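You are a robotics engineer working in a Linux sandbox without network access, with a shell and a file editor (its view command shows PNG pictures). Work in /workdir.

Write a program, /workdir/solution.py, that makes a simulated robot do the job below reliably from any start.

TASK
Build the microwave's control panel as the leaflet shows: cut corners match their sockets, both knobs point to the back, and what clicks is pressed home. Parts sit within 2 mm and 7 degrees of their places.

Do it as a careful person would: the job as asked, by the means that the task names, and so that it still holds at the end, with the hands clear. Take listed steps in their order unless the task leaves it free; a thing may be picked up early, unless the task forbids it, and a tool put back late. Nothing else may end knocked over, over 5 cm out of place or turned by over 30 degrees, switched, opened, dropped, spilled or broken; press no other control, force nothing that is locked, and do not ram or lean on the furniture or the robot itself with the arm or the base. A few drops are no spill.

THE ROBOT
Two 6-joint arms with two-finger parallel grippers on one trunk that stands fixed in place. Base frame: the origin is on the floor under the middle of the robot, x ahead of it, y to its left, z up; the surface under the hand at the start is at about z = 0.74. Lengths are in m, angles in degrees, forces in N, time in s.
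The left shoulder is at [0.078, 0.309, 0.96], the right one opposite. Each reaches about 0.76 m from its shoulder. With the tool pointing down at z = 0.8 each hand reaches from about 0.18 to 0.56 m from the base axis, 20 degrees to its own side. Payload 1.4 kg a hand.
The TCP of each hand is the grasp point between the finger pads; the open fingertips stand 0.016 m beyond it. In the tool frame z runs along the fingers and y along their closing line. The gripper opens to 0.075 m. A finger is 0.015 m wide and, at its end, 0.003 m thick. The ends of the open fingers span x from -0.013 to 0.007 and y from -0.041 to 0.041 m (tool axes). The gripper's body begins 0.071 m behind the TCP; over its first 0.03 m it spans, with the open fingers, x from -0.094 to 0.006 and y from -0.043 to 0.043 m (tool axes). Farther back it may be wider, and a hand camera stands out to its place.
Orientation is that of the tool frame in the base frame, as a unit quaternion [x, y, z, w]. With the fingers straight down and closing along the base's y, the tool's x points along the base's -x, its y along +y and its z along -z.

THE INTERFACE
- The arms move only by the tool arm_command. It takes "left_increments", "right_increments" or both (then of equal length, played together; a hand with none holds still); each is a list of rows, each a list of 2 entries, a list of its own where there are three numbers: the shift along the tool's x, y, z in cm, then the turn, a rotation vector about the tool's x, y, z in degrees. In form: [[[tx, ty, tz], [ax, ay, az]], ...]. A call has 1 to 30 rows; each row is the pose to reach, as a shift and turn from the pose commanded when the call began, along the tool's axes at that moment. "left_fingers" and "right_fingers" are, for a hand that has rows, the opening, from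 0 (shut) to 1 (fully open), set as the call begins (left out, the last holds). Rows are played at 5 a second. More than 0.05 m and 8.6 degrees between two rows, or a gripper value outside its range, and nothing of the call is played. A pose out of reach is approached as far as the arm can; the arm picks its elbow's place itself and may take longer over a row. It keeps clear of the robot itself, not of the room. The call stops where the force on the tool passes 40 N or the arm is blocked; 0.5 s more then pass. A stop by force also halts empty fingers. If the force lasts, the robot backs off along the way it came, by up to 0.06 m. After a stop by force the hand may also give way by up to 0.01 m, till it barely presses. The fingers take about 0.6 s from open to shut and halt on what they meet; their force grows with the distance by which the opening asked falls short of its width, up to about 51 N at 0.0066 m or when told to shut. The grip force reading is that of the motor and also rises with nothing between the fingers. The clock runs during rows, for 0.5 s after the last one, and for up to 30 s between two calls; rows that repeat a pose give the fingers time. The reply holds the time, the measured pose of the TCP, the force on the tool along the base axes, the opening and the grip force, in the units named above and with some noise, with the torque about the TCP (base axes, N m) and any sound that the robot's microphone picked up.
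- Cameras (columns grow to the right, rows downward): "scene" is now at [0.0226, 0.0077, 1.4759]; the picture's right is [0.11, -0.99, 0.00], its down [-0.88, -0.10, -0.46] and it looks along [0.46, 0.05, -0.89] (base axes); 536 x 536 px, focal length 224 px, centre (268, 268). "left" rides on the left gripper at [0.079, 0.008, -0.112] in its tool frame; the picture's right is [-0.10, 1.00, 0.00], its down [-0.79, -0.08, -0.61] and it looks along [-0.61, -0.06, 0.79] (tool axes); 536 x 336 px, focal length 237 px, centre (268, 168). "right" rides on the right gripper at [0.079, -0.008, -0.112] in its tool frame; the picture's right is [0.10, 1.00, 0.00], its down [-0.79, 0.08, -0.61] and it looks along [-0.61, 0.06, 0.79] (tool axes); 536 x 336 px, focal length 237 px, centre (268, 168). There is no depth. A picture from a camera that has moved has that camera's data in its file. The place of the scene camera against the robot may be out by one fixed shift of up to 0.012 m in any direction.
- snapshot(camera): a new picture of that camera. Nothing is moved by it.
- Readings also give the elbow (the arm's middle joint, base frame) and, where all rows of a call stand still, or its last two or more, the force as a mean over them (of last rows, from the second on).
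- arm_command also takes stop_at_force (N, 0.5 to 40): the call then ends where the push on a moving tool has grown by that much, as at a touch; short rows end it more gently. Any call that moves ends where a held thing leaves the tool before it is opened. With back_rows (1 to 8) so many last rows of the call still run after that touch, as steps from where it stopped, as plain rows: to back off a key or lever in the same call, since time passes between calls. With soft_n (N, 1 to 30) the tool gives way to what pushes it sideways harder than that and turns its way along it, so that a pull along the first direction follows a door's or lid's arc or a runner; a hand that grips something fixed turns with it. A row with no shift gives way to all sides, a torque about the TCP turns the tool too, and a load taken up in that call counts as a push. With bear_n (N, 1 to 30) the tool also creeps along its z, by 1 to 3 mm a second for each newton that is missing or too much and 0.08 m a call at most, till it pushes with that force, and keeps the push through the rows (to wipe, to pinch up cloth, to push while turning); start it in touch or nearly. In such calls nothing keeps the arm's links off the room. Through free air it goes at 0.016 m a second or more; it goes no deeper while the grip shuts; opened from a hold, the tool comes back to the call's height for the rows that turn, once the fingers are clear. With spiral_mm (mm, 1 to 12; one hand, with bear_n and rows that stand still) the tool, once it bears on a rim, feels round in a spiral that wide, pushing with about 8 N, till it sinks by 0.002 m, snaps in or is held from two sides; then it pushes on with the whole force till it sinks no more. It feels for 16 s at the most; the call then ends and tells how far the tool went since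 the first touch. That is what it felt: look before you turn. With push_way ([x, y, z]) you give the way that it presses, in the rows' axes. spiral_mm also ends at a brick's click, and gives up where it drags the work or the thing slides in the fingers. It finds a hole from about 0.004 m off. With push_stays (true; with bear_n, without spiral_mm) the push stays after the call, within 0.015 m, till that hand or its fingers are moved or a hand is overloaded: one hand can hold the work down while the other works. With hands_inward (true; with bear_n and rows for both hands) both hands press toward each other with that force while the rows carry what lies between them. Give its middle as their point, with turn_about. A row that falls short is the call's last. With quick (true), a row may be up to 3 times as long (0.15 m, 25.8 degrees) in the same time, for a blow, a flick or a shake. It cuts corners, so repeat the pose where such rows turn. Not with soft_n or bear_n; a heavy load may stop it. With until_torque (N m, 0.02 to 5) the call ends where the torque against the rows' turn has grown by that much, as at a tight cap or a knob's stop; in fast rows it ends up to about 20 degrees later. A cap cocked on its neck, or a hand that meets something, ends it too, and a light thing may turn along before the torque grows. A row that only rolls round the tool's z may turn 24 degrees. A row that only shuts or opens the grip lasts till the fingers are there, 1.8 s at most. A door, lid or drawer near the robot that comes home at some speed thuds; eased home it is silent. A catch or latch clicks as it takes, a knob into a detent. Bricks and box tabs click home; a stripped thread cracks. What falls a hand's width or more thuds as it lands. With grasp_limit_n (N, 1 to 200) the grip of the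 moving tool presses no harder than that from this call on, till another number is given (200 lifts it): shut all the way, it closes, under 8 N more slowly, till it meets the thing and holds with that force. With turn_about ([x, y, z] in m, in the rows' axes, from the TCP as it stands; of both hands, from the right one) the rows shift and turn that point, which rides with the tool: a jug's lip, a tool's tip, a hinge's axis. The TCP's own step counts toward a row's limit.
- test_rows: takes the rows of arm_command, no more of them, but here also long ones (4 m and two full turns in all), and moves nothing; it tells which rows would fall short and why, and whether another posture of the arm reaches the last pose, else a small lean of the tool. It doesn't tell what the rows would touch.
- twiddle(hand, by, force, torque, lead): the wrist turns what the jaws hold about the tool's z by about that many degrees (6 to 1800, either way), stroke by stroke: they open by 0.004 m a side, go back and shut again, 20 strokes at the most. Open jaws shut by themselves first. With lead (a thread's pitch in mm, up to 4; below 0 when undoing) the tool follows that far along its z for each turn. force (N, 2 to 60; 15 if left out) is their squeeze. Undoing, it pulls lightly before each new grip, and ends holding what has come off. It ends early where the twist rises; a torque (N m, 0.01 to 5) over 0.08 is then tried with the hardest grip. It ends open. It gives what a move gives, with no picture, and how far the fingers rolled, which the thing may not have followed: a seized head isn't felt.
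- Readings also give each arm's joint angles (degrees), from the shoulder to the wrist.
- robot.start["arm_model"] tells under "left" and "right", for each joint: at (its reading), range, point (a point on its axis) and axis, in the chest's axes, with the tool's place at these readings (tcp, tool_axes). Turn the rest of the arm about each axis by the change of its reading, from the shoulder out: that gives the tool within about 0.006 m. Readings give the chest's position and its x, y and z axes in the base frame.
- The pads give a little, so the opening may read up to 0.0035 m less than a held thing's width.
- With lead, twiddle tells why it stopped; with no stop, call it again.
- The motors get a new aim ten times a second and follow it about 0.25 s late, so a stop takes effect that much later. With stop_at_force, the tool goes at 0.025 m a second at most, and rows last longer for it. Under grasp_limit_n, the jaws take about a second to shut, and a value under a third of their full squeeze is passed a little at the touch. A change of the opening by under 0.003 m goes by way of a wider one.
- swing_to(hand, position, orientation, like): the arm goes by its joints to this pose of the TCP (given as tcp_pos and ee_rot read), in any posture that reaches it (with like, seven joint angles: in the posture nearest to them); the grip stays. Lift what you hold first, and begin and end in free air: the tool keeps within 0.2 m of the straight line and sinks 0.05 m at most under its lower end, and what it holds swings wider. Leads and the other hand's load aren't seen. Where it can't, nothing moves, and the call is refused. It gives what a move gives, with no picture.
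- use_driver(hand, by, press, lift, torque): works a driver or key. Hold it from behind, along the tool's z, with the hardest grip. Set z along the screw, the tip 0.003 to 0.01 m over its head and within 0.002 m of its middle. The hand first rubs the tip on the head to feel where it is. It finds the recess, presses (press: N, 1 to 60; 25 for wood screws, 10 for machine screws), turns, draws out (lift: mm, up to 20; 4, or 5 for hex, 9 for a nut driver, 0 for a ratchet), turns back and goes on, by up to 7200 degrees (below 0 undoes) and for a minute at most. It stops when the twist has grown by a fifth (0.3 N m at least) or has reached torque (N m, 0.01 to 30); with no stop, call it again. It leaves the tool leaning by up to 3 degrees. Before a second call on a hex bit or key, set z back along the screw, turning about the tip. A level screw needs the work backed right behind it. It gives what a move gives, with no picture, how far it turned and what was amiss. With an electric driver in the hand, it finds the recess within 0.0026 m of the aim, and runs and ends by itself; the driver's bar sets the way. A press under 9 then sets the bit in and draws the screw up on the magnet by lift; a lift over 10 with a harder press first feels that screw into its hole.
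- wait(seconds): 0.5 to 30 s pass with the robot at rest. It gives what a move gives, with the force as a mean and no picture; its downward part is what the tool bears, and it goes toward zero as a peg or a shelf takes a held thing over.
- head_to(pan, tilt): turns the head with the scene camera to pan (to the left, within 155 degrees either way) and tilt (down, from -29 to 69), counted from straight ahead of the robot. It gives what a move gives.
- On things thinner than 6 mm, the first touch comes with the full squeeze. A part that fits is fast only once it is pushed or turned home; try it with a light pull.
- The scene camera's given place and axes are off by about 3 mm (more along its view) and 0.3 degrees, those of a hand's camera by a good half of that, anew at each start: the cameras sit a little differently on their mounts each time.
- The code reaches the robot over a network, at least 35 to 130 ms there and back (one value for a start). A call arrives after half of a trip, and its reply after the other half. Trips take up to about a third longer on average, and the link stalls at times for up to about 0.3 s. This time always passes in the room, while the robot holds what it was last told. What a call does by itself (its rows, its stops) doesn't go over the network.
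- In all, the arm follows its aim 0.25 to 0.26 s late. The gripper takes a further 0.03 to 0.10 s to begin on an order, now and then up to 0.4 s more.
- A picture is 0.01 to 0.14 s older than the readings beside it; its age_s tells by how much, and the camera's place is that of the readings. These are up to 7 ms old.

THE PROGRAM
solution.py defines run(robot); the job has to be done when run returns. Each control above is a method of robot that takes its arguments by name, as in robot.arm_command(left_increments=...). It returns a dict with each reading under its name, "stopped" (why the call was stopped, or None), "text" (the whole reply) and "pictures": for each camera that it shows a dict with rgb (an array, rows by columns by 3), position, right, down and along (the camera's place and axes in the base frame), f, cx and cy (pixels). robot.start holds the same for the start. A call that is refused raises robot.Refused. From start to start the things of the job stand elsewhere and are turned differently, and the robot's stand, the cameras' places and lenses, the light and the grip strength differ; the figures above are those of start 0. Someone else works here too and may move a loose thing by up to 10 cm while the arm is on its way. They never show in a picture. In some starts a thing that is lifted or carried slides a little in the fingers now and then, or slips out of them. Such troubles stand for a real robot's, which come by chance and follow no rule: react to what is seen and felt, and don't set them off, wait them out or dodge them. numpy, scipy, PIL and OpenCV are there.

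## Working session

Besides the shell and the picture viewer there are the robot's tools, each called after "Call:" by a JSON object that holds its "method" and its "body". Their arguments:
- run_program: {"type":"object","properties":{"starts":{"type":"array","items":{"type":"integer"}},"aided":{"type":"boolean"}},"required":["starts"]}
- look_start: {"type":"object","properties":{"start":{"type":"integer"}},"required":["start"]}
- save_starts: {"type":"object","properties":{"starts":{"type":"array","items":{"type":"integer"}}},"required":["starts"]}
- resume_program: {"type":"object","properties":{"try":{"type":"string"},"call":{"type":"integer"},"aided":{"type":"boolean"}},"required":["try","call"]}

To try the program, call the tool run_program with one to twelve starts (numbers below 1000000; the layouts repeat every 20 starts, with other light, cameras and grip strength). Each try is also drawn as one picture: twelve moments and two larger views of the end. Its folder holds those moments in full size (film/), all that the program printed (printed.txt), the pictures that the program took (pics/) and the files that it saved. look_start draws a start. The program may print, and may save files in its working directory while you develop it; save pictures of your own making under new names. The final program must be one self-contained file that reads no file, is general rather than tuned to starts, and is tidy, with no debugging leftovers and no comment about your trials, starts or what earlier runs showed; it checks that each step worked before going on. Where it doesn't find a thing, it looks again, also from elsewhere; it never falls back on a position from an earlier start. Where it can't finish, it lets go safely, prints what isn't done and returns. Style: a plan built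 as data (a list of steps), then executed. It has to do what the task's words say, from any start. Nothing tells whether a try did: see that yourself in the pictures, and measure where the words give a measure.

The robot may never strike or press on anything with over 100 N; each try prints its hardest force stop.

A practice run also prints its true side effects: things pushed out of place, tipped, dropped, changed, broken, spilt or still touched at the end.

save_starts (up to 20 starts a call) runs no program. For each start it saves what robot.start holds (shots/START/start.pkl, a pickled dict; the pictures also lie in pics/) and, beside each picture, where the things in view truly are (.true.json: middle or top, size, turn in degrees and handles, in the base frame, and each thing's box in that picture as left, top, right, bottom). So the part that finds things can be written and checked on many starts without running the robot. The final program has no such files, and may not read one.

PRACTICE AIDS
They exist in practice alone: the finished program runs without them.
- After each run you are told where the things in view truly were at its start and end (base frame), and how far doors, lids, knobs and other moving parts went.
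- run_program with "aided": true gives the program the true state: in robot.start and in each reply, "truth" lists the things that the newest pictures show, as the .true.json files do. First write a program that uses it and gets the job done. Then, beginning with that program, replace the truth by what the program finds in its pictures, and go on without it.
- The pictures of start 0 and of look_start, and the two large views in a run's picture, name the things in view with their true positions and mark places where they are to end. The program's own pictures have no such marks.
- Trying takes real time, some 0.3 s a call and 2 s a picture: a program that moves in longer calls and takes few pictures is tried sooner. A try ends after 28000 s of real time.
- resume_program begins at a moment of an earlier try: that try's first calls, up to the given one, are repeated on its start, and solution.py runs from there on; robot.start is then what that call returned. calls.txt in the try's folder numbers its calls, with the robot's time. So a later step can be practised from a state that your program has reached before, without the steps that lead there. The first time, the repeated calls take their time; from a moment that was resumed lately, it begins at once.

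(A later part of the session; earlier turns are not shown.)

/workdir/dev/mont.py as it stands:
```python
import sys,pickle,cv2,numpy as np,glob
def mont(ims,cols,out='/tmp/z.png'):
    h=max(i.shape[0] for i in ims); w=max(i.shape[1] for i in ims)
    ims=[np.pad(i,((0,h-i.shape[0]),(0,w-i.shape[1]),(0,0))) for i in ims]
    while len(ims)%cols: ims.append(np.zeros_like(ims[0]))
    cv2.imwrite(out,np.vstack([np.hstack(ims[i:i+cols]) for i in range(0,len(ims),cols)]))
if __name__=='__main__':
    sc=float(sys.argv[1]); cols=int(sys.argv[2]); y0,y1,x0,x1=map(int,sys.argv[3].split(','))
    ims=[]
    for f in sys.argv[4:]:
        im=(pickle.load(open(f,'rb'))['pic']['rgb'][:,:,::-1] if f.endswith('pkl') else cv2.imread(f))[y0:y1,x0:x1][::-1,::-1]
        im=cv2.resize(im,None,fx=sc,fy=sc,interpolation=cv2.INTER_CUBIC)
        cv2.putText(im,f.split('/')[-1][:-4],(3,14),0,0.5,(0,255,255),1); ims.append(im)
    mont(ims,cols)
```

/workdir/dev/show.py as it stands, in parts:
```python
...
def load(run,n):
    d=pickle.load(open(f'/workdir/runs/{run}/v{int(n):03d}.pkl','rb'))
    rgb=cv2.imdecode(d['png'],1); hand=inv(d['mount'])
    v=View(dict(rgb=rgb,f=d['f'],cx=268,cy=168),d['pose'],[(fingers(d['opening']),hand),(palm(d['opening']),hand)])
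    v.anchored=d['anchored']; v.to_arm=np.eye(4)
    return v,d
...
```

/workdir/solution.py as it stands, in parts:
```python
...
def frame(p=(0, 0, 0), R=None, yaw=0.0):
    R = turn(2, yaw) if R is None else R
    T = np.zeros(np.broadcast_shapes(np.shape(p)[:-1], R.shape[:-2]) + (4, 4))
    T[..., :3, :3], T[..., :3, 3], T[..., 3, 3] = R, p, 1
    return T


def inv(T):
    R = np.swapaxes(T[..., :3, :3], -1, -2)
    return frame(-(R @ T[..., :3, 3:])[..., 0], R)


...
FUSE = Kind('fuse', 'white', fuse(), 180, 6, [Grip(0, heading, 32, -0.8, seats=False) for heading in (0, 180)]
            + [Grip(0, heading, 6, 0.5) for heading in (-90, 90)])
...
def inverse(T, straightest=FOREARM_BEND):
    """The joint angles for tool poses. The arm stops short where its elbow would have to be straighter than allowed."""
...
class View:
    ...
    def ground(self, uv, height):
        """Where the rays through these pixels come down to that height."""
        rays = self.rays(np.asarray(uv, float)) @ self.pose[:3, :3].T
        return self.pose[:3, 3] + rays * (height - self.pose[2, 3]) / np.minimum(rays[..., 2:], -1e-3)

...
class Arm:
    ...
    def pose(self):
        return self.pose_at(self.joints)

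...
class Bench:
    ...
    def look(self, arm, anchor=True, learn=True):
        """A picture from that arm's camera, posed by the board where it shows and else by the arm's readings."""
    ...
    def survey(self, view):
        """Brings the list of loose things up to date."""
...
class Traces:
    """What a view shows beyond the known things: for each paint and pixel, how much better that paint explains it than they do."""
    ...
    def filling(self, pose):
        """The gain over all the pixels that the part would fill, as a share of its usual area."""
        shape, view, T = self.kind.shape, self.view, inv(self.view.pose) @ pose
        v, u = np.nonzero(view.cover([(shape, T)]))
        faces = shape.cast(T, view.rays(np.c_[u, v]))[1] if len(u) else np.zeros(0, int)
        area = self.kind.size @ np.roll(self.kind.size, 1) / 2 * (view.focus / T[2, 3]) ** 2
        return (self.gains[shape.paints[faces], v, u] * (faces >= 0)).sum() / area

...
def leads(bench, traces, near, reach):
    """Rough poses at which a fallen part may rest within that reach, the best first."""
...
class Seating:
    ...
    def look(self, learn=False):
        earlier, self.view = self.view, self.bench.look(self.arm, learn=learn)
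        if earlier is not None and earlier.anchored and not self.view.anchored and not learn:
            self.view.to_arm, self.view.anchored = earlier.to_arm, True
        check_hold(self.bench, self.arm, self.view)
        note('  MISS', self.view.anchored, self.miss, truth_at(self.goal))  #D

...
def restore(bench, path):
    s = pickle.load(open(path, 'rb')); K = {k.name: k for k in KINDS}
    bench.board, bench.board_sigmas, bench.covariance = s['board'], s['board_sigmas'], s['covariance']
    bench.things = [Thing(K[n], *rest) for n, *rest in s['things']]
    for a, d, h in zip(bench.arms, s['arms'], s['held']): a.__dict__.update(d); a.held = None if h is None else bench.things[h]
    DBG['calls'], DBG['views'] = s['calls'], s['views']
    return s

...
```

View /tmp/z.png

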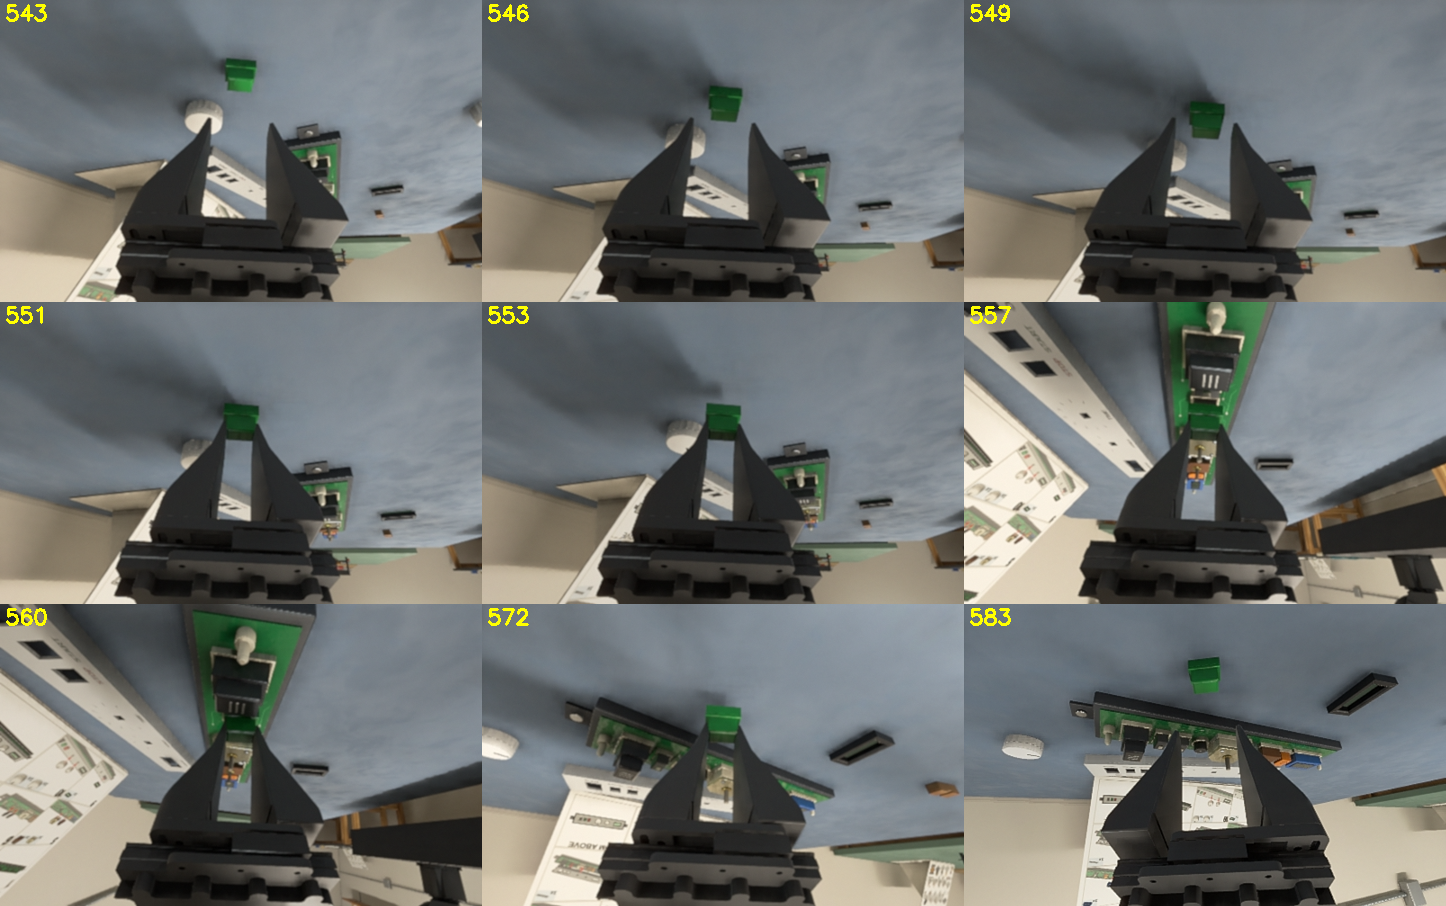

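```bash
cd /workdir && python3 - <<'E'
import cv2,glob,numpy as np
ims=[]
for n in (553,557,560,572):
    im=cv2.imread(glob.glob(f'runs/054_start312/pics/{n}_*.png')[0])[90:190,220:320]
    im=cv2.resize(im,None,fx=3.7,fy=3.7,interpolation=cv2.INTER_CUBIC); im=np.clip(im*1.6,0,255).astype('u1')
    cv2.putText(im,str(n),(5,20),0,0.7,(0,255,255),2); ims.append(im)
cv2.imwrite('/tmp/z.png',np.hstack(ims))
E
sed -n 1,200p src/k_seating.py
```

```text
# ---------------------------------------------------------------- seating parts

BESIDE_BOARD = np.array([0, -65, 48.0])


@dataclass(eq=False)
class Step:
    """One part of the leaflet.

    x: its place along the board; foot: its foot's height over the board when home; entry: that height when it first meets its seat;
    way: how it is brought in; press: where it is pressed till it clicks, if it does; plug: the size of what has to mate.
    """
    kind: Kind
    x: float
    foot: float
    entry: float
    way: callable
    press: tuple = None
    plug: tuple = None

    def seats(self, board):
        return board @ frame([self.x, 0, self.foot], yaw=np.arange(0, 360, self.kind.period))


def shove(pose, down=0.0, along=(0, 0), rows=2):
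    """A stroke: the part goes to the pose while it is pressed down and pushed sideways."""
    return rows, pose, np.array([*along, -down], float)


class Seating:
    """A held part over its seat. Poses and forces are given in the seat's frame."""

    def __init__(self, bench, hold, step, goal):
        self.bench, self.hold, self.arm, self.step, self.goal = bench, hold, hold.arm, step, goal
        self.mouth, self.view, self.heard = step.entry - step.foot, None, len(bench.sounds)

    def tool(self, pose):
        return self.view.to_arm @ self.goal @ pose @ inv(self.arm.in_hand)

    @property
    def part(self):
        """Where the part is by the arm's readings."""
        return inv(self.view.to_arm @ self.goal) @ self.arm.pose @ self.arm.in_hand

    @property
    def miss(self):
        return gap(frame(), self.part)

    def look(self, learn=False):
        earlier, self.view = self.view, self.bench.look(self.arm, learn=learn)
        if earlier is not None and earlier.anchored and not self.view.anchored and not learn:
            self.view.to_arm, self.view.anchored = earlier.to_arm, True
        check_hold(self.bench, self.arm, self.view)
        note('  MISS', self.view.anchored, self.miss, truth_at(self.goal))  #D

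    def hover(self, pose, within=1.5):
        for _ in range(3):
            self.arm.settle(self.tool(pose), within / 1.5, 2.5)
            self.look()
            if apart(self.part, pose) + abs(np.radians(gap(pose, self.part)[5])) * self.step.kind.size[0] / 5 < within:
                break

    def work(self, *strokes):
        self.arm.work([(rows, self.tool(pose), self.goal[:3, :3] @ force) for rows, pose, force in strokes], foot_of(self.hold))
        note('   felt', strokes[-1][2], self.miss)  #D

    def land(self, pose, force):
        """Comes down by position, and pushes only once it must be in touch: a push into free air would carry the soft arm aside."""
        self.work(shove(raised(pose, 1)), shove(raised(pose, -2)), shove(raised(pose, -2), force))

    def lift_off(self):
        self.arm.relax()
        rise(self.arm, max(4, self.mouth + 6 - self.miss[2]))

    def shift_to(self, height):
        """The shift along the line of sight, the least certain direction, that brings the part's foot to that height."""
        part = self.part
        return sight_shift(part @ inv(self.arm.in_hand) @ self.arm.mount, raised(part, 8), height - part[2, 3])

    def gauge(self):
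        """Corrects the part's distance from the camera, knowing that its foot rests on the seat's mouth."""
        part, shift = self.part, self.shift_to(self.mouth)
        note('  gauge', -np.sign(shift[2]) * np.linalg.norm(shift))  #D
        if np.linalg.norm(shift) < 4.5:
            self.arm.in_hand = self.arm.in_hand @ inv(part) @ frame(0.7 * shift) @ part

    def clicked(self):
        return snapped(self.bench, self.heard)

    def is_in(self):
        miss = self.miss[:3]
        return -4 < miss[2] < 0.5 * self.mouth and min(np.hypot(*miss[:2]), np.hypot(*(miss + self.shift_to(0))[:2])) < 3.5


def snapped(bench, heard):
    """Whether the last sound, after so many that were heard before, was that of a part going home."""
    return bench.sounds[heard:][-1:] == ['snap']


def corner_first(seating, sense, offset):
    """Dips one corner, slides it against the seat's walls and then stands the part up, so that errors of some mm don't matter."""
    step, arm, mouth = seating.step, seating.arm, seating.mouth
    plug = np.array(step.plug or step.kind.size[:2])
    corners = unit(disc(2, corners=8)) if step.kind.round else rect(2, 2)
    dip = 3.0 if step.kind.round else np.clip(0.11 * plug.min(), 1.5, 3.0)
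    terrain = terrain_of(seating.bench, margin=1.0)

    def canted(corner, back, height=0.0):
        slope = np.degrees(np.arctan(np.minimum(dip / plug, 0.22))) * corner
        return nudge([*(-sense * back * corner), mouth + height, -slope[1], slope[0], 0])

    def awkwardness(corner):
        tool = seating.tool(canted(corner, offset))
        squeeze = terrain.clearance(raised(inv(seating.view.to_arm) @ tool, 1), hand_points(arm.opening + 1.5)) < 0
        return 3 * squeeze + max(0, 2 - arm.leeway(tool) / 6) + sense * unit(corner) @ inv(arm.in_hand)[:2, 0]

    corners = [corner for corner in corners if arm.leeway(seating.tool(canted(corner, offset, 6))) > 0]
    for corner in (4 * sorted(corners, key=awkwardness))[:4]:
        note(' way', corner)  #D
        along = sense * unit(corner)
        seating.hover(canted(corner, offset, 6))
        seating.land(canted(corner, offset), 2.2)
        for push in (1.0, 1.8, 2.6):
            seating.work(shove(canted(corner, -0.6, -2), 2.2, push * along, 3))
            if seating.miss[:2] @ along > 4:
                break
        else:
            seating.work(shove(frame([0, 0, mouth - 3]), 3, 1.5 * along, 4), shove(frame(), 6, rows=4), shove(frame(), 6),
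                         shove(frame(), 2, rows=3))
        if seating.clicked():
            return True
        seating.look()
        if seating.is_in():
            return True
        if np.hypot(*seating.miss[:2]) < 6 and tilt_of(seating.part) < 4:
            seating.gauge()
        seating.lift_off()
    return False


def into_socket(seating):
    return corner_first(seating, 1, 2.6)


def over_peg(seating):
    return corner_first(seating, -1, 1.7 if seating.step.kind.round else 2.0)


def onto_clips(seating):
    """Lays the fuse into the mouths of its clips, with the fingers between the two."""
    for _ in range(6):
        seating.hover(frame([0, 0, seating.mouth + 5]), 1.2)
        seating.land(frame([0, 0, seating.mouth]), 1.5)
        seating.arm.relax()
        seating.look()
        x, y, z = seating.miss[:3] - [0, 0, seating.mouth]
        note('NOTE lay', x, y, z)  #D
        if abs(x) < 1.3 and abs(y) < 3 and z < 4:
            return True
        seating.lift_off()
    return False


def onto_posts(seating):
    """Lowers the fascia over the shafts; once they are through, the pointed posts lead it on while it is wiggled and pressed."""
    def heights():
        return apply(seating.part, POSTS)[:, 2]

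    seating.arm.glide(seating.tool(frame(BESIDE_BOARD * UP)))
    seating.arm.settle(seating.tool(frame([0, 0, 32])), 2, 3)
    wiggled = 0
    for aim in ((0, 0), (0, 0), *disc(2.2, corners=4), *disc(3.4, corners=6)):
        note(' way', aim)  #D
        seating.hover(frame([*aim, seating.mouth + 9]), 1.0)
        seating.land(frame([*aim, seating.mouth + 1]), 1.0)
        seating.look()
        if heights().mean() < seating.mouth + 1.2:
            for force, twist in ((2.5, 0), (3.5, 0.4), (3.5, -0.4), (6, 0.4), (6, -0.4), (9, 0)):
                seating.work(shove(frame([0, 0, heights().mean() - 2], yaw=twist), force, rows=4))
                note('    ends', heights())  #D
                if heights().max() < 6.5:
                    return True
            seating.look()  #D
            wiggled += 1
        seating.lift_off()
        if wiggled == 2:
            break
    return False


def seat(bench, hold, step, goal):
    """Brings the held part into its seat and lets it go."""
    arm, seating = hold.arm, Seating(bench, hold, step, goal)
    note('SEAT', yaw_of(goal), 'pitch', np.degrees(np.arcsin(-hold.tool[2, 0])), 'heading', wrap(yaw_of(goal @ hold.tool) - 180), 'leeway', arm.leeway(goal @ hold.tool), 'tip', apply(hold.tool, PAD)[:, 2].min())  #D
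    travel(arm, goal @ frame(BESIDE_BOARD if step.kind is FASCIA else [0, 0, seating.mouth + 16]) @ inv(arm.in_hand), terrain_of(bench))
    seating.look(learn=True)
    if not step.way(seating):
        raise Trouble(f'the {step.kind.name} does not go in')
    for force in (13, 20) if step.press and step.kind is not FUSE else ():
        if not seating.clicked():
```

View /tmp/z.png

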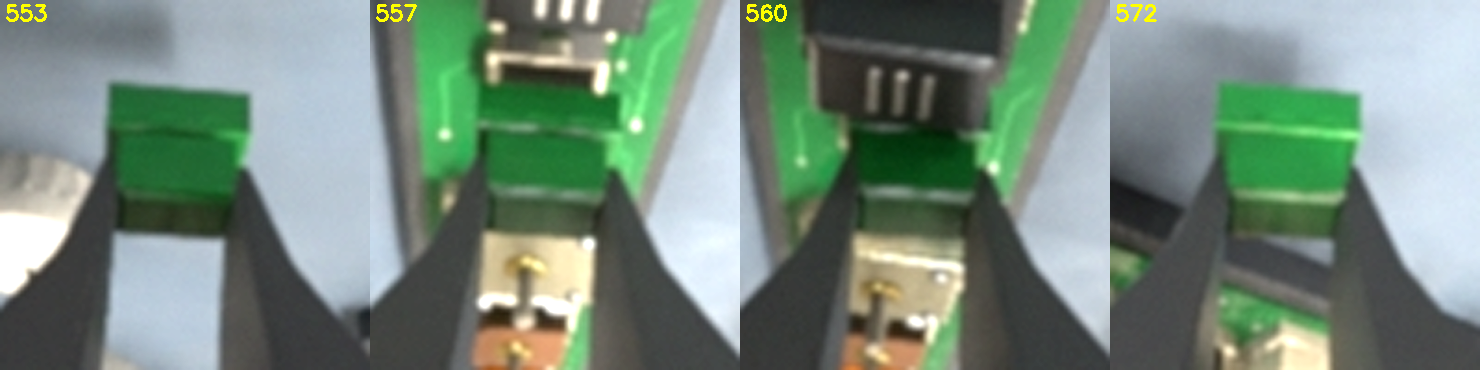

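```bash
cd /workdir && awk -v a=553 -v b=600 '{c=substr($1,2)+0; if (c>=a&&c<=b) print}' runs/052_start240/log.txt | grep -v anchor | cut -c1-150; echo; awk -v a=574 -v b=612 '{c=substr($1,2)+0; if (c>=a&&c<=b) print}' runs/052_start241/log.txt | grep -v anchor| cut -c1-150; python3 dev/show.py 052_start241 1.5 tip 154 155 156 157 158 159 160 161
```

```text
c553 v146 SEAT -91.10 pitch 30.57 heading 89.10 leeway 43.21 tip 11.26
c556 v147   in hand [0.08 -0.02 -0.10 -0.01 -0.16 0.03] 0.81 opening 19.10
c556 v147   MISS True [-0.16 0.24 20.56 0.05 -0.48 0.17] []
c556 v147  way [1.00 1.00]
c556 v147   settle [-3.70 5.79 11.35]
c557 v147   settle [0.04 0.17 -1.12]
c558 v148   in hand [-0.19 -0.03 0.01 -0.05 0.67 -0.03] 0.80 opening 19.10
c558 v148   MISS True [1.81 3.06 9.95 -4.30 7.46 -0.03] []
c559 v148    felt [0.00 0.00 -2.20] [1.67 2.80 4.17 -3.99 7.30 0.18]
c560 v148    felt [-0.71 -0.71 -2.20] [1.17 2.15 5.07 -3.49 7.44 -0.19]
c561 v148    felt [-1.27 -1.27 -2.20] [1.50 0.98 3.83 -3.95 7.22 -0.42]
c562 v148    felt [-1.84 -1.84 -2.20] [0.73 0.50 4.13 -4.15 7.31 -0.36]
c563 v148    felt [0.00 0.00 -2.00] [-1.17 -0.12 -0.21 0.12 0.67 0.03]
c564 v149   in hand [0.78 0.05 -4.81 -0.02 -1.05 0.04] 0.68 opening 19.10
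c564 v149 NOTE slid [1 0 -5 0 -1 0] 0.68
c564 v149   MISS True [-0.47 -0.62 -5.52 0.23 -0.63 0.13] []
c564 v149   gauge -18.99
c566 v149  way [1.00 -1.00]
c566 v149   settle [4.07 7.70 -0.53]
c567 v149   settle [0.77 0.20 0.15]
c568 v150   in hand [0.40 0.02 -0.57 -0.02 -0.26 -0.06] 0.66 opening 19.10
c568 v150   MISS True [2.21 -1.35 9.94 4.52 6.97 0.04] []
c569 v150    felt [0.00 0.00 -2.20] [3.04 -5.22 -1.88 3.87 7.21 0.32]
c570 v150    felt [-0.71 0.71 -2.20] [2.39 -4.68 -1.47 3.23 6.65 -0.30]
c571 v150    felt [-1.27 1.27 -2.20] [-0.95 1.06 -0.03 4.36 7.00 -0.26]
c572 v150    felt [-1.84 1.84 -2.20] [-2.98 0.62 0.28 4.60 7.19 0.40]
c573 v150    felt [0.00 0.00 -2.00] [-2.80 6.19 -0.75 1.14 0.60 0.19]
c574 v151   in hand [-0.44 0.05 0.44 0.04 1.08 -0.08] 0.66 opening 19.10
c574 v151   MISS True [-3.67 6.94 0.02 1.11 1.57 0.09] []
c576 v151  way [-1.00 1.00]
c576 v151   settle [3.12 -2.05 -1.39]
c577 v151   settle [-1.42 0.50 -0.56]
c578 v151   settle [-0.71 0.08 -1.05]
c579 v152   in hand [0.04 0.05 -0.16 0.06 -0.06 -0.06] 0.64 opening 19.10
c579 v152   MISS True [-1.50 1.38 8.92 -4.23 -6.88 -0.29] []
c580 v152    felt [0.00 0.00 -2.20] [-1.29 -0.29 -3.64 -4.74 -7.37 -0.13]
c581 v152    felt [0.71 -0.71 -2.20] [0.60 -2.22 -5.41 -4.79 -7.27 0.48]
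c582 v152    felt [1.27 -1.27 -2.20] [0.94 -2.50 -5.32 -4.81 -7.17 0.09]
c583 v152    felt [1.84 -1.84 -2.20] [1.99 -2.66 -5.12 -4.91 -7.43 0.03]
c584 v152    felt [0.00 0.00 -2.00] [-0.97 -0.32 -5.79 -0.47 0.81 0.20]
c585 v153   in hand [-0.88 0.01 -1.02 -0.05 2.67 0.00] 0.55 opening 19.10
c585 v153   MISS True [-1.32 -0.66 -6.72 -0.67 3.19 0.36] []
c585 v153   gauge -21.42
c587 v153  way [-1.00 -1.00]
c587 v153   settle [3.99 -7.58 -1.83]
c588 v153   settle [0.42 -0.82 -0.82]
c589 v154   in hand [1.23 0.12 -1.44 0.06 -1.84 0.00] 0.74 opening 19.10
c589 v154   MISS True [-0.13 -1.92 7.39 4.19 -8.46 -0.31] []
c589 v154   settle [0.11 -1.04 -3.00]
c590 v154   settle [1.15 0.48 -0.18]
c591 v154   settle [-0.72 -0.62 -0.12]
c592 v155   in hand [0.02 0.01 -0.55 0.01 -0.27 -0.04] 0.67 opening 19.10
c592 v155   MISS True [-1.51 -2.56 9.65 4.16 -7.41 -0.01] []
c593 v155    felt [0.00 0.00 -2.20] [-0.01 -6.51 -4.84 3.26 -7.26 -0.12]
c594 v155    felt [0.71 0.71 -2.20] [6.22 3.71 2.27 4.54 -8.24 -0.41]
c595 v156   in hand [-0.96 -0.03 -0.96 0.00 2.31 -0.09] 0.60 opening 19.10
c595 v156   MISS True [5.43 3.77 1.73 4.56 -5.89 -0.35] []
c597 v156 PRINT Taking up the start keycap again: the start keycap does not go in.
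c597 v156 TROUBLE the start keycap does not go in
c600 v156 NOTE set down 0.04 0.20
c600 v156 PUT [410.02 -119.97] 149.64

c574 v154   in hand [0.06 0.02 -0.13 0.12 -0.29 0.07] 0.85 opening 18.70
c575 v154 SEAT -90.59 pitch 22.41 heading 89.07 leeway 20.94 tip 12.39
c579 v155   in hand [0.06 -0.06 0.18 -0.01 -0.35 0.01] 0.76 opening 18.70
c579 v155   MISS False [0.74 0.74 20.51 -0.06 -0.26 -0.06] []
c579 v155  way [1.00 -1.00]
c579 v155   settle [4.93 4.85 11.17]
c580 v155   settle [0.41 0.31 -1.01]
c581 v156   in hand [-0.04 -0.08 0.15 0.01 0.05 0.06] 0.78 opening 18.70
c581 v156   MISS False [1.69 -1.63 9.53 4.48 7.10 0.26] []
c582 v156    felt [0.00 0.00 -2.20] [1.27 -3.06 2.30 4.12 7.33 0.08]
c583 v156    felt [-0.71 0.71 -2.20] [1.69 -2.57 2.31 3.54 6.94 -0.50]
c584 v156    felt [-1.27 1.27 -2.20] [-0.89 1.19 2.97 4.36 7.18 -0.09]
c585 v156    felt [-1.84 1.84 -2.20] [-4.29 0.42 0.00 4.53 6.81 0.43]
c586 v156    felt [0.00 0.00 -2.00] [-4.00 -1.19 -1.72 0.15 0.08 0.19]
c587 v157   in hand [0.59 -0.06 -7.42 -0.04 -0.72 -0.01] 0.71 opening 18.70
c587 v157 NOTE slid [1 0 -7 0 -1 0] 0.71
c587 v157   MISS False [-3.42 -1.23 -9.15 0.12 -0.65 0.17] []
c587 v157   gauge -21.15
c589 v157  way [1.00 1.00]
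c589 v157   settle [-4.72 9.94 2.78]
c590 v157   settle [-3.09 -1.00 -2.80]
c591 v157   settle [1.92 1.15 -0.67]
c592 v157   settle [1.28 0.48 -1.32]
c593 v157   settle [-0.91 -1.01 0.67]
c595 v158   in hand [0.36 -0.07 -0.47 -0.09 -0.12 0.03] 0.54 opening 18.70
c595 v158   MISS True [0.64 6.41 10.35 -3.60 7.16 -0.07] []
c595 v158   settle [3.97 1.31 -0.00]
c596 v158   settle [-2.78 0.25 -4.43]
c597 v158   settle [-0.32 1.15 2.28]
c598 v158   settle [-0.36 -0.20 -2.75]
c599 v158   settle [0.31 0.43 -0.47]
c600 v159   in hand [0.73 -0.08 -0.79 -0.09 -1.22 0.04] 0.62 opening 18.70
c600 v159   MISS True [2.05 2.44 9.18 -4.23 6.06 0.13] []
c601 v159    felt [0.00 0.00 -2.20] [3.14 -0.09 -3.46 -4.90 6.72 0.04]
c602 v159    felt [-0.71 -0.71 -2.20] [1.80 -2.19 -3.31 -4.98 6.44 -0.27]
c603 v159    felt [-1.27 -1.27 -2.20] [0.80 -3.26 -2.96 -5.02 6.59 -0.36]
c604 v159    felt [-1.84 -1.84 -2.20] [-2.58 -8.80 -1.73 -6.16 7.80 -0.09]
c605 v160   in hand [0.96 0.03 1.80 -0.03 -1.86 0.13] 0.54 opening 18.70
c605 v160 NOTE slid [1 0 2 0 -2 0] 0.54
c605 v160   MISS True [-1.56 -8.86 0.03 -6.19 5.88 0.30] []
c607 v160  way [-1.00 -1.00]
c607 v160   settle [-1.48 -7.18 -0.45]
c608 v160   settle [0.92 1.10 1.06]
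c609 v160   settle [1.21 1.01 1.34]
c610 v160   settle [1.03 0.24 0.76]
c611 v160   settle [0.75 -0.02 0.61]
c612 v161   in hand [-0.29 0.06 -0.65 -0.05 0.83 0.00] 0.53 opening 18.70
c612 v161   MISS True [-2.38 -0.51 9.25 4.46 -5.90 -0.14] []
c612 v161   settle [1.38 -0.41 -1.19]
```

View /tmp/z.png

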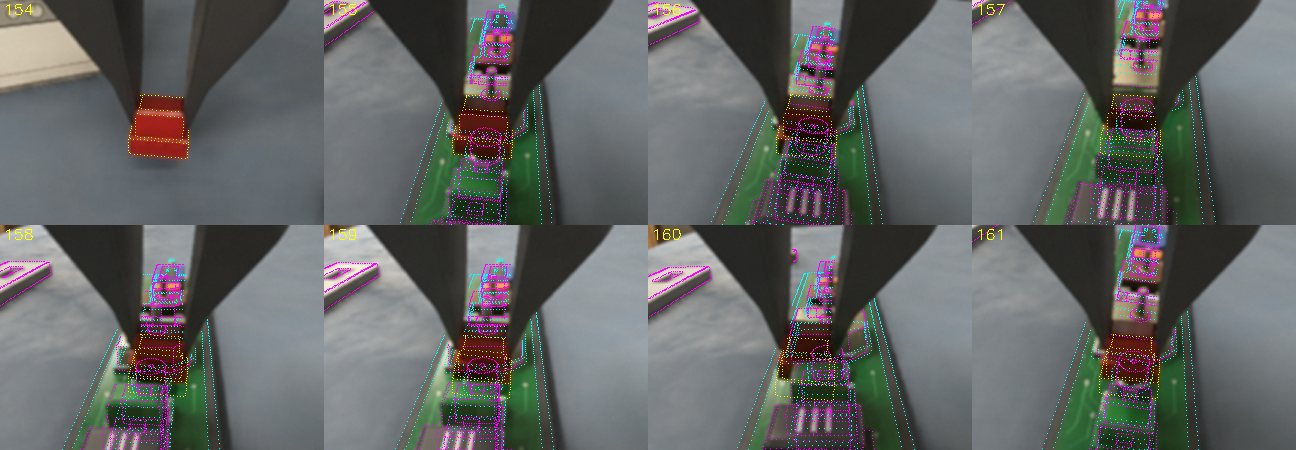

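```bash
cd /workdir && sed -n 28,100p src/f_arm.py && grep -n "def picture" -A14 src/f_arm.py && grep -n "^KINDS" -A2 src/c_parts.py; ls runs/055_start316/ck*; sed -n 1,25p dev/show.py
```

```text
class Missing(Trouble):
    """A part is not found anywhere, so there is no use in trying again."""


class Arm:
    """Moves one soft arm to world poses, allowing for its calibration errors and for the friction in its joints."""

    def __init__(self, robot, side, sounds):
        self.robot, self.side, self.sounds = robot, side, sounds
        start = robot.start
        first, second = 1000 * (start['chest position'] + np.array(start['arm_model'][side]['point'][:2]) @ start['chest axes'])
        self.root = frame([first[0], first[1], second[2]])
        self.outward = np.sign(first[1])
        self.errors = np.zeros(len(ERROR_SIGMAS))
        self.friction, self.sag, self.way, self.load = FRICTION.copy(), np.zeros(6), np.zeros(6), np.zeros(6)
        self.sightings, self.held, self.in_hand, self.hand_doubt = [], None, None, None
        self.read(start)
        self.aim, self.adrift = self.q.copy(), False
        picture = start['pictures'][side]
        axes = Rotation.from_matrix(np.c_[picture['right'], picture['down'], picture['along']]).as_matrix()
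        self.given_mount = inv(self.root @ forward(self.q)) @ frame(1000 * np.array(picture['position']), axes)

    def read(self, reply):
        tool = frame(1000 * np.array(reply[f'{self.side}_tcp_pos']), Rotation.from_quat(reply[f'{self.side}_ee_rot']).as_matrix())
        self.q = inverse(inv(self.root) @ tool)
        self.opening = 1000 * reply[f'{self.side}_opening']
        self.reply = reply
        self.sounds += re.findall('snap|pop', ' '.join(re.findall('heard:.*', reply['text'])))

    def picture(self):
        """A picture from the hand's camera. Far out, the arm takes longer to come to rest."""
        if self.q[2] < 50:
            self.read(self.robot.wait(seconds=0.5))
            DBG['calls'] += 1  #D
        reply = self.robot.snapshot(camera=self.side)
        trace_truth(reply)  #D
        return reply['pictures'][self.side]

    def footing(self, errors):
        tilt = np.concatenate([errors[..., 6:11], np.zeros_like(errors[..., :1])], -1)
        return raised(self.root, -TABLE_HEIGHT) @ nudge(tilt)

    @staticmethod
    def true_joints(q, aim, errors):
        return q + errors[..., :6] - (BACKLASH + errors[..., 17:]) * np.tanh((aim - q) / 0.15)

    def camera_for(self, q, aim, errors):
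        return self.footing(errors) @ forward(self.true_joints(q, aim, errors)) @ self.given_mount @ nudge(errors[..., 11:17])

    @property
    def joints(self):
        return self.true_joints(self.q, self.aim, self.errors)

    @property
    def mount(self):
        return self.given_mount @ nudge(self.errors[11:17])

    @property
    def pose(self):
        return self.pose_at(self.joints)

    def pose_at(self, joints):
        return self.footing(self.errors) @ forward(joints)

    def joints_at(self, T):
        """The true joint angles for these poses. The elbow is kept bent, as the stretched arm cannot be steered."""
        return inverse(inv(self.footing(self.errors)) @ T, JOINT_LOW[2] + self.errors[2])

    def leeway(self, T):
        """How far the joints stay from their limits at these poses."""
        read = inverse(inv(self.footing(self.errors)) @ T) - self.errors[:6]
        return np.minimum(read - JOINT_LOW, JOINT_HIGH - read).min(-1)
58:    def picture(self):
59-        """A picture from the hand's camera. Far out, the arm takes longer to come to rest."""
60-        if self.q[2] < 50:
61-            self.read(self.robot.wait(seconds=0.5))
62-            DBG['calls'] += 1  #D
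63-        reply = self.robot.snapshot(camera=self.side)
64-        trace_truth(reply)  #D
65-        return reply['pictures'][self.side]
66-
67-    def footing(self, errors):
68-        tilt = np.concatenate([errors[..., 6:11], np.zeros_like(errors[..., :1])], -1)
69-        return raised(self.root, -TABLE_HEIGHT) @ nudge(tilt)
70-
71-    @staticmethod
72-    def true_joints(q, aim, errors):
140:KINDS = (FUSE, BLOCK, BUZZER, RELAY, DISPLAY, TIMER, SELECTOR, SWITCH, PLUNGER, START_KEY, STOP_KEY, FASCIA, BEZEL, SMALL_KNOB, LARGE_KNOB)
141-
142-
runs/055_start316/ck0136.pk
runs/055_start316/ck0226.pk
runs/055_start316/ck0254.pk
runs/055_start316/ck0284.pk
runs/055_start316/ck0336.pk
runs/055_start316/ck0369.pk
runs/055_start316/ck0399.pk
runs/055_start316/ck0439.pk
runs/055_start316/ck0511.pk
runs/055_start316/ck0549.pk
runs/055_start316/ck0607.pk
runs/055_start316/ck0637.pk
runs/055_start316/ck0725.pk
runs/055_start316/ck0755.pk
runs/055_start316/ck0787.pk
runs/055_start316/ck0819.pk
"""show.py RUN scale crop v1 v2 ... : views with model overlays. crop = 'all' or 'tip' or y0,y1,x0,x1 ; suffix r on view = raw"""
import sys,pickle
sys.path[:0]=['/workdir','/workdir/dev']
from solution import *
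from mont import mont
K={k.name:k for k in KINDS}
def load(run,n):
    d=pickle.load(open(f'/workdir/runs/{run}/v{int(n):03d}.pkl','rb'))
    rgb=cv2.imdecode(d['png'],1); hand=inv(d['mount'])
    v=View(dict(rgb=rgb,f=d['f'],cx=268,cy=168),d['pose'],[(fingers(d['opening']),hand),(palm(d['opening']),hand)])
    v.anchored=d['anchored']; v.to_arm=np.eye(4)
    return v,d
def draw(v,items,sc,crop=(0,336,0,536),label=''):
    y0,y1,x0,x1=crop
    im=cv2.resize(np.ascontiguousarray(v.rgb[y0:y1,x0:x1,::-1].astype('u1')),None,fx=sc,fy=sc,interpolation=cv2.INTER_CUBIC)
    for shape,T,col in items:
        e=Edges(v,shape,inv(v.pose)@T,v.blockers)
        for p in (e.uv+0.5-[x0,y0])*sc: cv2.circle(im,(int(p[0]),int(p[1])),0 if sc<3 else 1,col,-1)
    im=np.ascontiguousarray(im[::-1,::-1]); cv2.putText(im,label,(3,14),0,0.5,(0,255,255),1)
    return im
if __name__=='__main__':
    run,sc,crop=sys.argv[1],float(sys.argv[2]),sys.argv[3]
    crop={'all':(0,336,0,536),'tip':(70,220,160,376),'wide':(40,260,100,436)}.get(crop) or tuple(map(int,crop.split(',')))
    ims=[]
    for n in sys.argv[4:]:
```

```bash
cd /workdir && cat > dev/replay.py <<'E'
import sys,json,glob,os; sys.path[:0]=['/workdir','/workdir/dev']
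os.chdir('/tmp')
from show import *
import solution
solution.trace_view=lambda *a:None
solution.note=lambda *a:None
def bench_at(path):
    b=object.__new__(Bench); b.rng=np.random.default_rng(0); b.sounds=[]; b.missed={}; b.silent=[]
    b.arms=[object.__new__(Arm) for _ in range(2)]
    restore(b,'/workdir/runs/'+path); return b
def view_of(b,run,n,opening=75):
    f=glob.glob(f'/workdir/runs/{run}/pics/{n:03d}_*.png')[0]; j=json.load(open(f[:-3]+'json'))
    arm=[a for a in b.arms if a.side in f.split('/')[-1]][0]
    j0=json.load(open(f'/workdir/runs/{run}/pics/000_{arm.side}.json'))
    cam=lambda j: frame(1000*np.array(j['position']),Rotation.from_matrix(np.c_[j['right'],j['down'],j['along']]).as_matrix())
    arm.q=inverse(inv(arm.root)@cam(j)@inv(arm.given_mount)); arm.aim=arm.q.copy(); arm.opening=opening
    j['rgb']=cv2.imread(f)[...,::-1].copy(); arm.picture=lambda:j
    return b.look(arm,learn=False)
if __name__=='__main__':
    b=bench_at('055_start316/ck0136.pk'); b.things=[t for t in b.things if t.kind is not FUSE]
    views=[view_of(b,'054_start316',n) for n in (202,206,210)]
    print([v.anchored for v in views])
    tr=[Traces(b,v,FUSE) for v in views]
    for seed in range(4):
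        b.rng=np.random.default_rng(seed)
        P=leads(b,tr,frame([345,160,0]),160)
        f=sorted([(round(float(np.mean([t.filling(p) for t in tr])),2),(p@FUSE.middle)[:3,3].round().tolist()) for p in P])[::-1]
        out=[]
        for x in f:
            if all(np.hypot(x[1][0]-y[1][0],x[1][1]-y[1][1])>20 for y in out): out.append(x)
        print(out[:6])
    for v,uv in zip(views,[(244,147),(177,111),(316,145)]): print(v.ground(np.array(uv,float),3.0), v.ground(np.array([268.,168-237*np.tan(np.radians(20))]),3.0))
    ims=[np.hstack([v.rgb[...,::-1].astype('u1'),cv2.cvtColor(np.clip(100+100*t.image[...,3],0,255).astype('u1'),cv2.COLOR_GRAY2BGR)]) for v,t in zip(views,tr)]
    cv2.imwrite('/tmp/z.png',np.vstack(ims))
    for v in views:
        b.survey(v); print([(t.pose[:3,3].round(),round(t.score,2)) for t in b.things if t.kind is FUSE])
E
python3 dev/replay.py
```

```text
[False, True, True]
[(0.32, [508.0, 22.0, 18.0]), (0.25, [499.0, 85.0, 22.0]), (0.11, [486.0, 31.0, 23.0])]
[(0.31, [500.0, 25.0, 20.0]), (0.29, [500.0, 87.0, 29.0]), (0.21, [495.0, 60.0, 16.0])]
[(0.32, [507.0, 79.0, 21.0]), (0.32, [499.0, 25.0, 22.0]), (0.28, [507.0, -3.0, 20.0])]
[(0.33, [505.0, 24.0, 19.0]), (0.27, [500.0, 83.0, 23.0])]
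[367.31  47.62   3.  ] [294.7  146.53   3.  ]
[372.72  45.91   3.  ] [302.51 153.35   3.  ]
[377.82  50.02   3.  ] [291.28 157.24   3.  ]
[]
[(array([373.,  45.,   0.]), np.float64(0.77))]
[]
```

View /tmp/z.png

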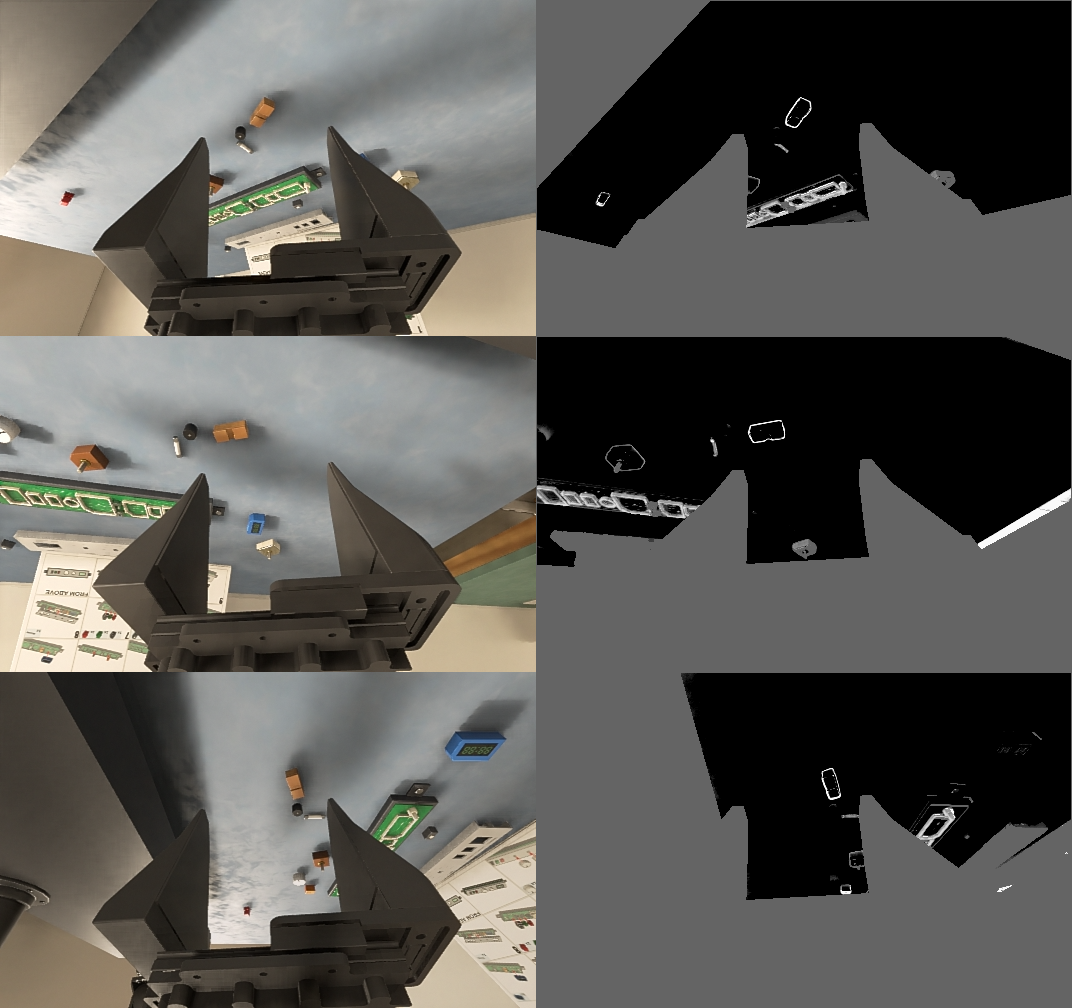

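```bash
cd /workdir && grep -n "PAINTS\b" src/b_shapes.py | head -3; sed -n 1,16p src/b_shapes.py; grep -n "def fuse" -A8 src/c_parts.py; grep -n "^BOARD =" -B14 src/c_parts.py | cut -c1-190; cat dev/loceval.py; grep -n "^def match" -A28 src/g_seeing.py
```

```text
7:PAINTS = list(PAINT)
62:            paints += [PAINTS.index(paint)] * (n + 2)
# ---------------------------------------------------------------- shapes

PAINT = dict(table=(105, 122, 148), board=(35, 125, 55), cream=(205, 195, 175), steel=(140, 138, 130),
             black=(50, 50, 52), white=(215, 212, 205), red=(205, 40, 40), green=(35, 140, 50), pane=(65, 95, 65),
             orange=(205, 120, 35), brown=(115, 70, 45), wood=(160, 110, 70), blue=(45, 95, 175),
             zinc=(150, 143, 115), brass=(150, 125, 50), fascia=(185, 185, 185))
PAINTS = list(PAINT)
RGB = np.array(list(PAINT.values()), float)


def rect(width, depth, cut=0.0, at=(0, 0)):
    x, y = width / 2, depth / 2
    corner = [(x, y - cut), (x - cut, y)] if cut else [(x, y)]
    return np.array([(-x, -y), (x, -y), *corner, (-x, y)]) + at


75:def fuse():
76-    lying = frame([0, 0, 3], turn(0, 90))
77-    return Shape([prism(disc(6), -10, 10, 'white', T=lying), prism(disc(6.2), 10, 16, 'steel', T=lying),
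78-                  prism(disc(6.2), -16, -10, 'steel', T=lying)], 1.0)
79-
80-
81-def board():
82-    solids = [prism(rect(329.1, 67.3), -BOARD_TOP, -1.4, 'black'), prism(rect(319.2, 57.5), -1.4, 0, 'board')]
83-    for x, outline in ((-114, rect(50, 28, 7)), (-74, rect(16, 22, 5)), (-44, rect(30, 34, 8)), (14, rect(42, 42, 10)),
96-        solids += [prism(middle, -14, 16, 'black', tip), prism(root, -52, -14, 'black', middle)]
97-    return Shape(solids, step)
98-
99-
100-def palm(opening):
101-    half = opening / 2
102-    return Shape([prism(span(-100, 9, -max(48, half + 24), max(48, half + 24)), -110, -60, 'black')]
103-                 + [prism(span(-80, 8, side * (half + 4), side * (half + 24)), -60, -52, 'black') for side in (-1, 1)], 0)
104-
105-
106-BOARD_TOP, RIM, GROOVE = 16.6, 4.75, 12.0
107-POSTS = np.array([(-151.0, 0, 0), (151.0, 0, 0)])
108-OPENINGS = ((-114, 43.6, 19.7), (-44, 8, 8), (14, 8, 8), (74, 14.8, 20.7), (98, 14.8, 20.7), (126, 19.7, 27.8))
109-WINDOWS = Shape([decal(rect(width, depth, at=(x, 0)), 16, 'black') for x, width, depth in OPENINGS], 0)
110:BOARD = board()
import sys,time; sys.path[:0]=['/workdir','/workdir/dev']
from loc import *
from multiprocessing import Pool
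import os
cv2.setNumThreads(1)
cases=pickle.load(open('/workdir/dev/locset.pk','rb'))
def pick_cases():
    seen=set(); out=[]
    for i,c in enumerate(cases):
        if c['true'] is None: key=(c['run'],c['kind'],'none')
        else: key=(c['run'],c['kind'],tuple(np.round(c['true'][0]/4)),round(c['true'][1]/10))
        if key in seen: continue
        seen.add(key); out.append(i)
    return out
def one(i):
    c=cases[i]; kind=K[c['kind']]
    views,ds=zip(*[load(c['run'],c['v0']+k) for k in range(c['n'])])
    b=bench_from(ds[0],kind); b.things=[t for t in b.things if t.kind is not kind or t.fitted]
    t0=time.time(); tr=[Traces(b,v,kind) for v in views]; P=leads(b,tr,frame(c['near']),160); F=np.array([np.mean([t.filling(p) for t in tr]) for p in P]); sp=P[np.argsort(-F)]@kind.middle; fmax=F.max()
    for n in range(3):
        th=locate(b,views,kind,sp[0]); sp=sp[apart(sp,sp[0])>20]
        if th.score>0.8 or not len(sp): break
    dt=time.time()-t0
    mid=apply(th.pose,[0,0,kind.size[2]/2]); top=th.score
    vis=0
    if c['true'] is not None:
        p=c['true'][0]
        for v in views:
            u=v.pixel(p); vis+=bool(v.inside(u,10) and not v.cover(v.blockers)[int(u[1]),int(u[0])])
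        err=np.linalg.norm(mid-p); te=abs(tilt_of(th.pose)-c['true'][1]); ye=abs(wrap(yaw_of(th.pose)-c['true'][2],kind.period))
        if kind is FUSE: te=0
        ok=err<(7 if kind not in KEYS+(DISPLAY,BEZEL) else 10) and te<20
    else: err=te=ye=np.nan; ok=False
    return i,c['kind'],vis,ok,err,c['true'][1] if c['true'] else np.nan,tilt_of(th.pose),ye,th.feat[0],top,(n,fmax),[(t.pose,t.feat) for t in DBG['found']],dt
if __name__=='__main__':
    idx=[int(a) for a in sys.argv[1:]] or pick_cases()
    with Pool(2) as p: res=p.map(one,idx,1)
    pickle.dump(res,open('/tmp/loceval.pk','wb'))
    good=[r for r in res if r[3]]
    print('n',len(res),'visible',sum(r[2]>=2 for r in res),'ok',len(good),'time',np.mean([r[-1] for r in res]).round(1))
    print('ok support',np.percentile([r[8] for r in good],[0,10,50]).round(2),'total',np.percentile([r[9] for r in good],[0,10,50]).round(2))
    for r in res:
        if not r[3] or sys.argv[1:]: print(r[0],r[1][-8:],'vis',r[2],'err %.0f tilt %.0f/%.0f yawerr %.0f sup %.2f tot %.2f'%r[4:10])
    print('rank',np.bincount([r[10][0] for r in good]),'fill',np.percentile([r[10][1] for r in good],[0,5,20]).round(2),[round(r[10][1],2) for r in res if r[2]==0])
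144:def match(colours, kind, blob, height=0.0):
145-    """The best reading of a blob as a part of that kind standing at that height, or None."""
146-    view = colours.view
147-    waist = height + 0.6 * min(kind.size[2], 22)
148-    points = view.ground(blob, waist)
149-    middle = np.r_[points[:, :2].mean(0), height]
150-    outline = np.argwhere(view.cover([(kind.shape, inv(view.pose) @ frame(middle))]))[:, ::-1]
151-    if not len(outline) or not (0.05 if kind is FASCIA else 0.22) < len(blob) / len(outline) < (4 if kind in (FASCIA, FUSE) else 2.3):
152-        return None
153-    middle[:2] += (middle[:2] - view.ground(outline, waist)[:, :2].mean(0)).clip(-6, 6)
154-    sight = middle - view.pose[:3, 3]
155-    axis = np.degrees(np.arctan2(sight[1], sight[0]))
156-    along, across, yaws = np.arange(-16, 11, 2.0), np.arange(-7.5, 8, 1.5), np.arange(0, kind.period, 360 if kind.round else 12)
157-    if kind is FASCIA:
158-        values, vectors = np.linalg.eigh(np.cov(points[:, :2].T))
159-        if values[1] < 15 ** 2:
160-            return None
161-        axis = np.degrees(np.arctan2(*vectors[::-1, 1]))
162-        (x, y), sides, angle = cv2.minAreaRect(points[:, :2].astype('f4'))
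163-        axis = angle + 90 * round(wrap(axis - angle, 180) / 90)
164-        spare = max(15, 175 - max(sides) / 2)
165-        middle, along, across = np.array([x, y, height]), np.arange(-spare, spare, 3), np.arange(-15, 16, 2.5)
166-        yaws = np.add.outer([0, 180], [-3, -1.5, 0, 1.5, 3]).ravel() + axis
167-    shifts = apply(frame(yaw=axis), [(x, y, 0) for x in along for y in across])
168-    best = None
169-    for pose in best_placings(colours, kind, frame(middle, yaw=yaws), shifts)[:3]:
170-        fit = refit(view, kind, pose)
171-        shown, agreement = colours.agreement(kind, fit.pose, blob)
172-        score = fit.support * agreement * min(1, shown / (0.45 if kind is FASCIA else 0.8))
```

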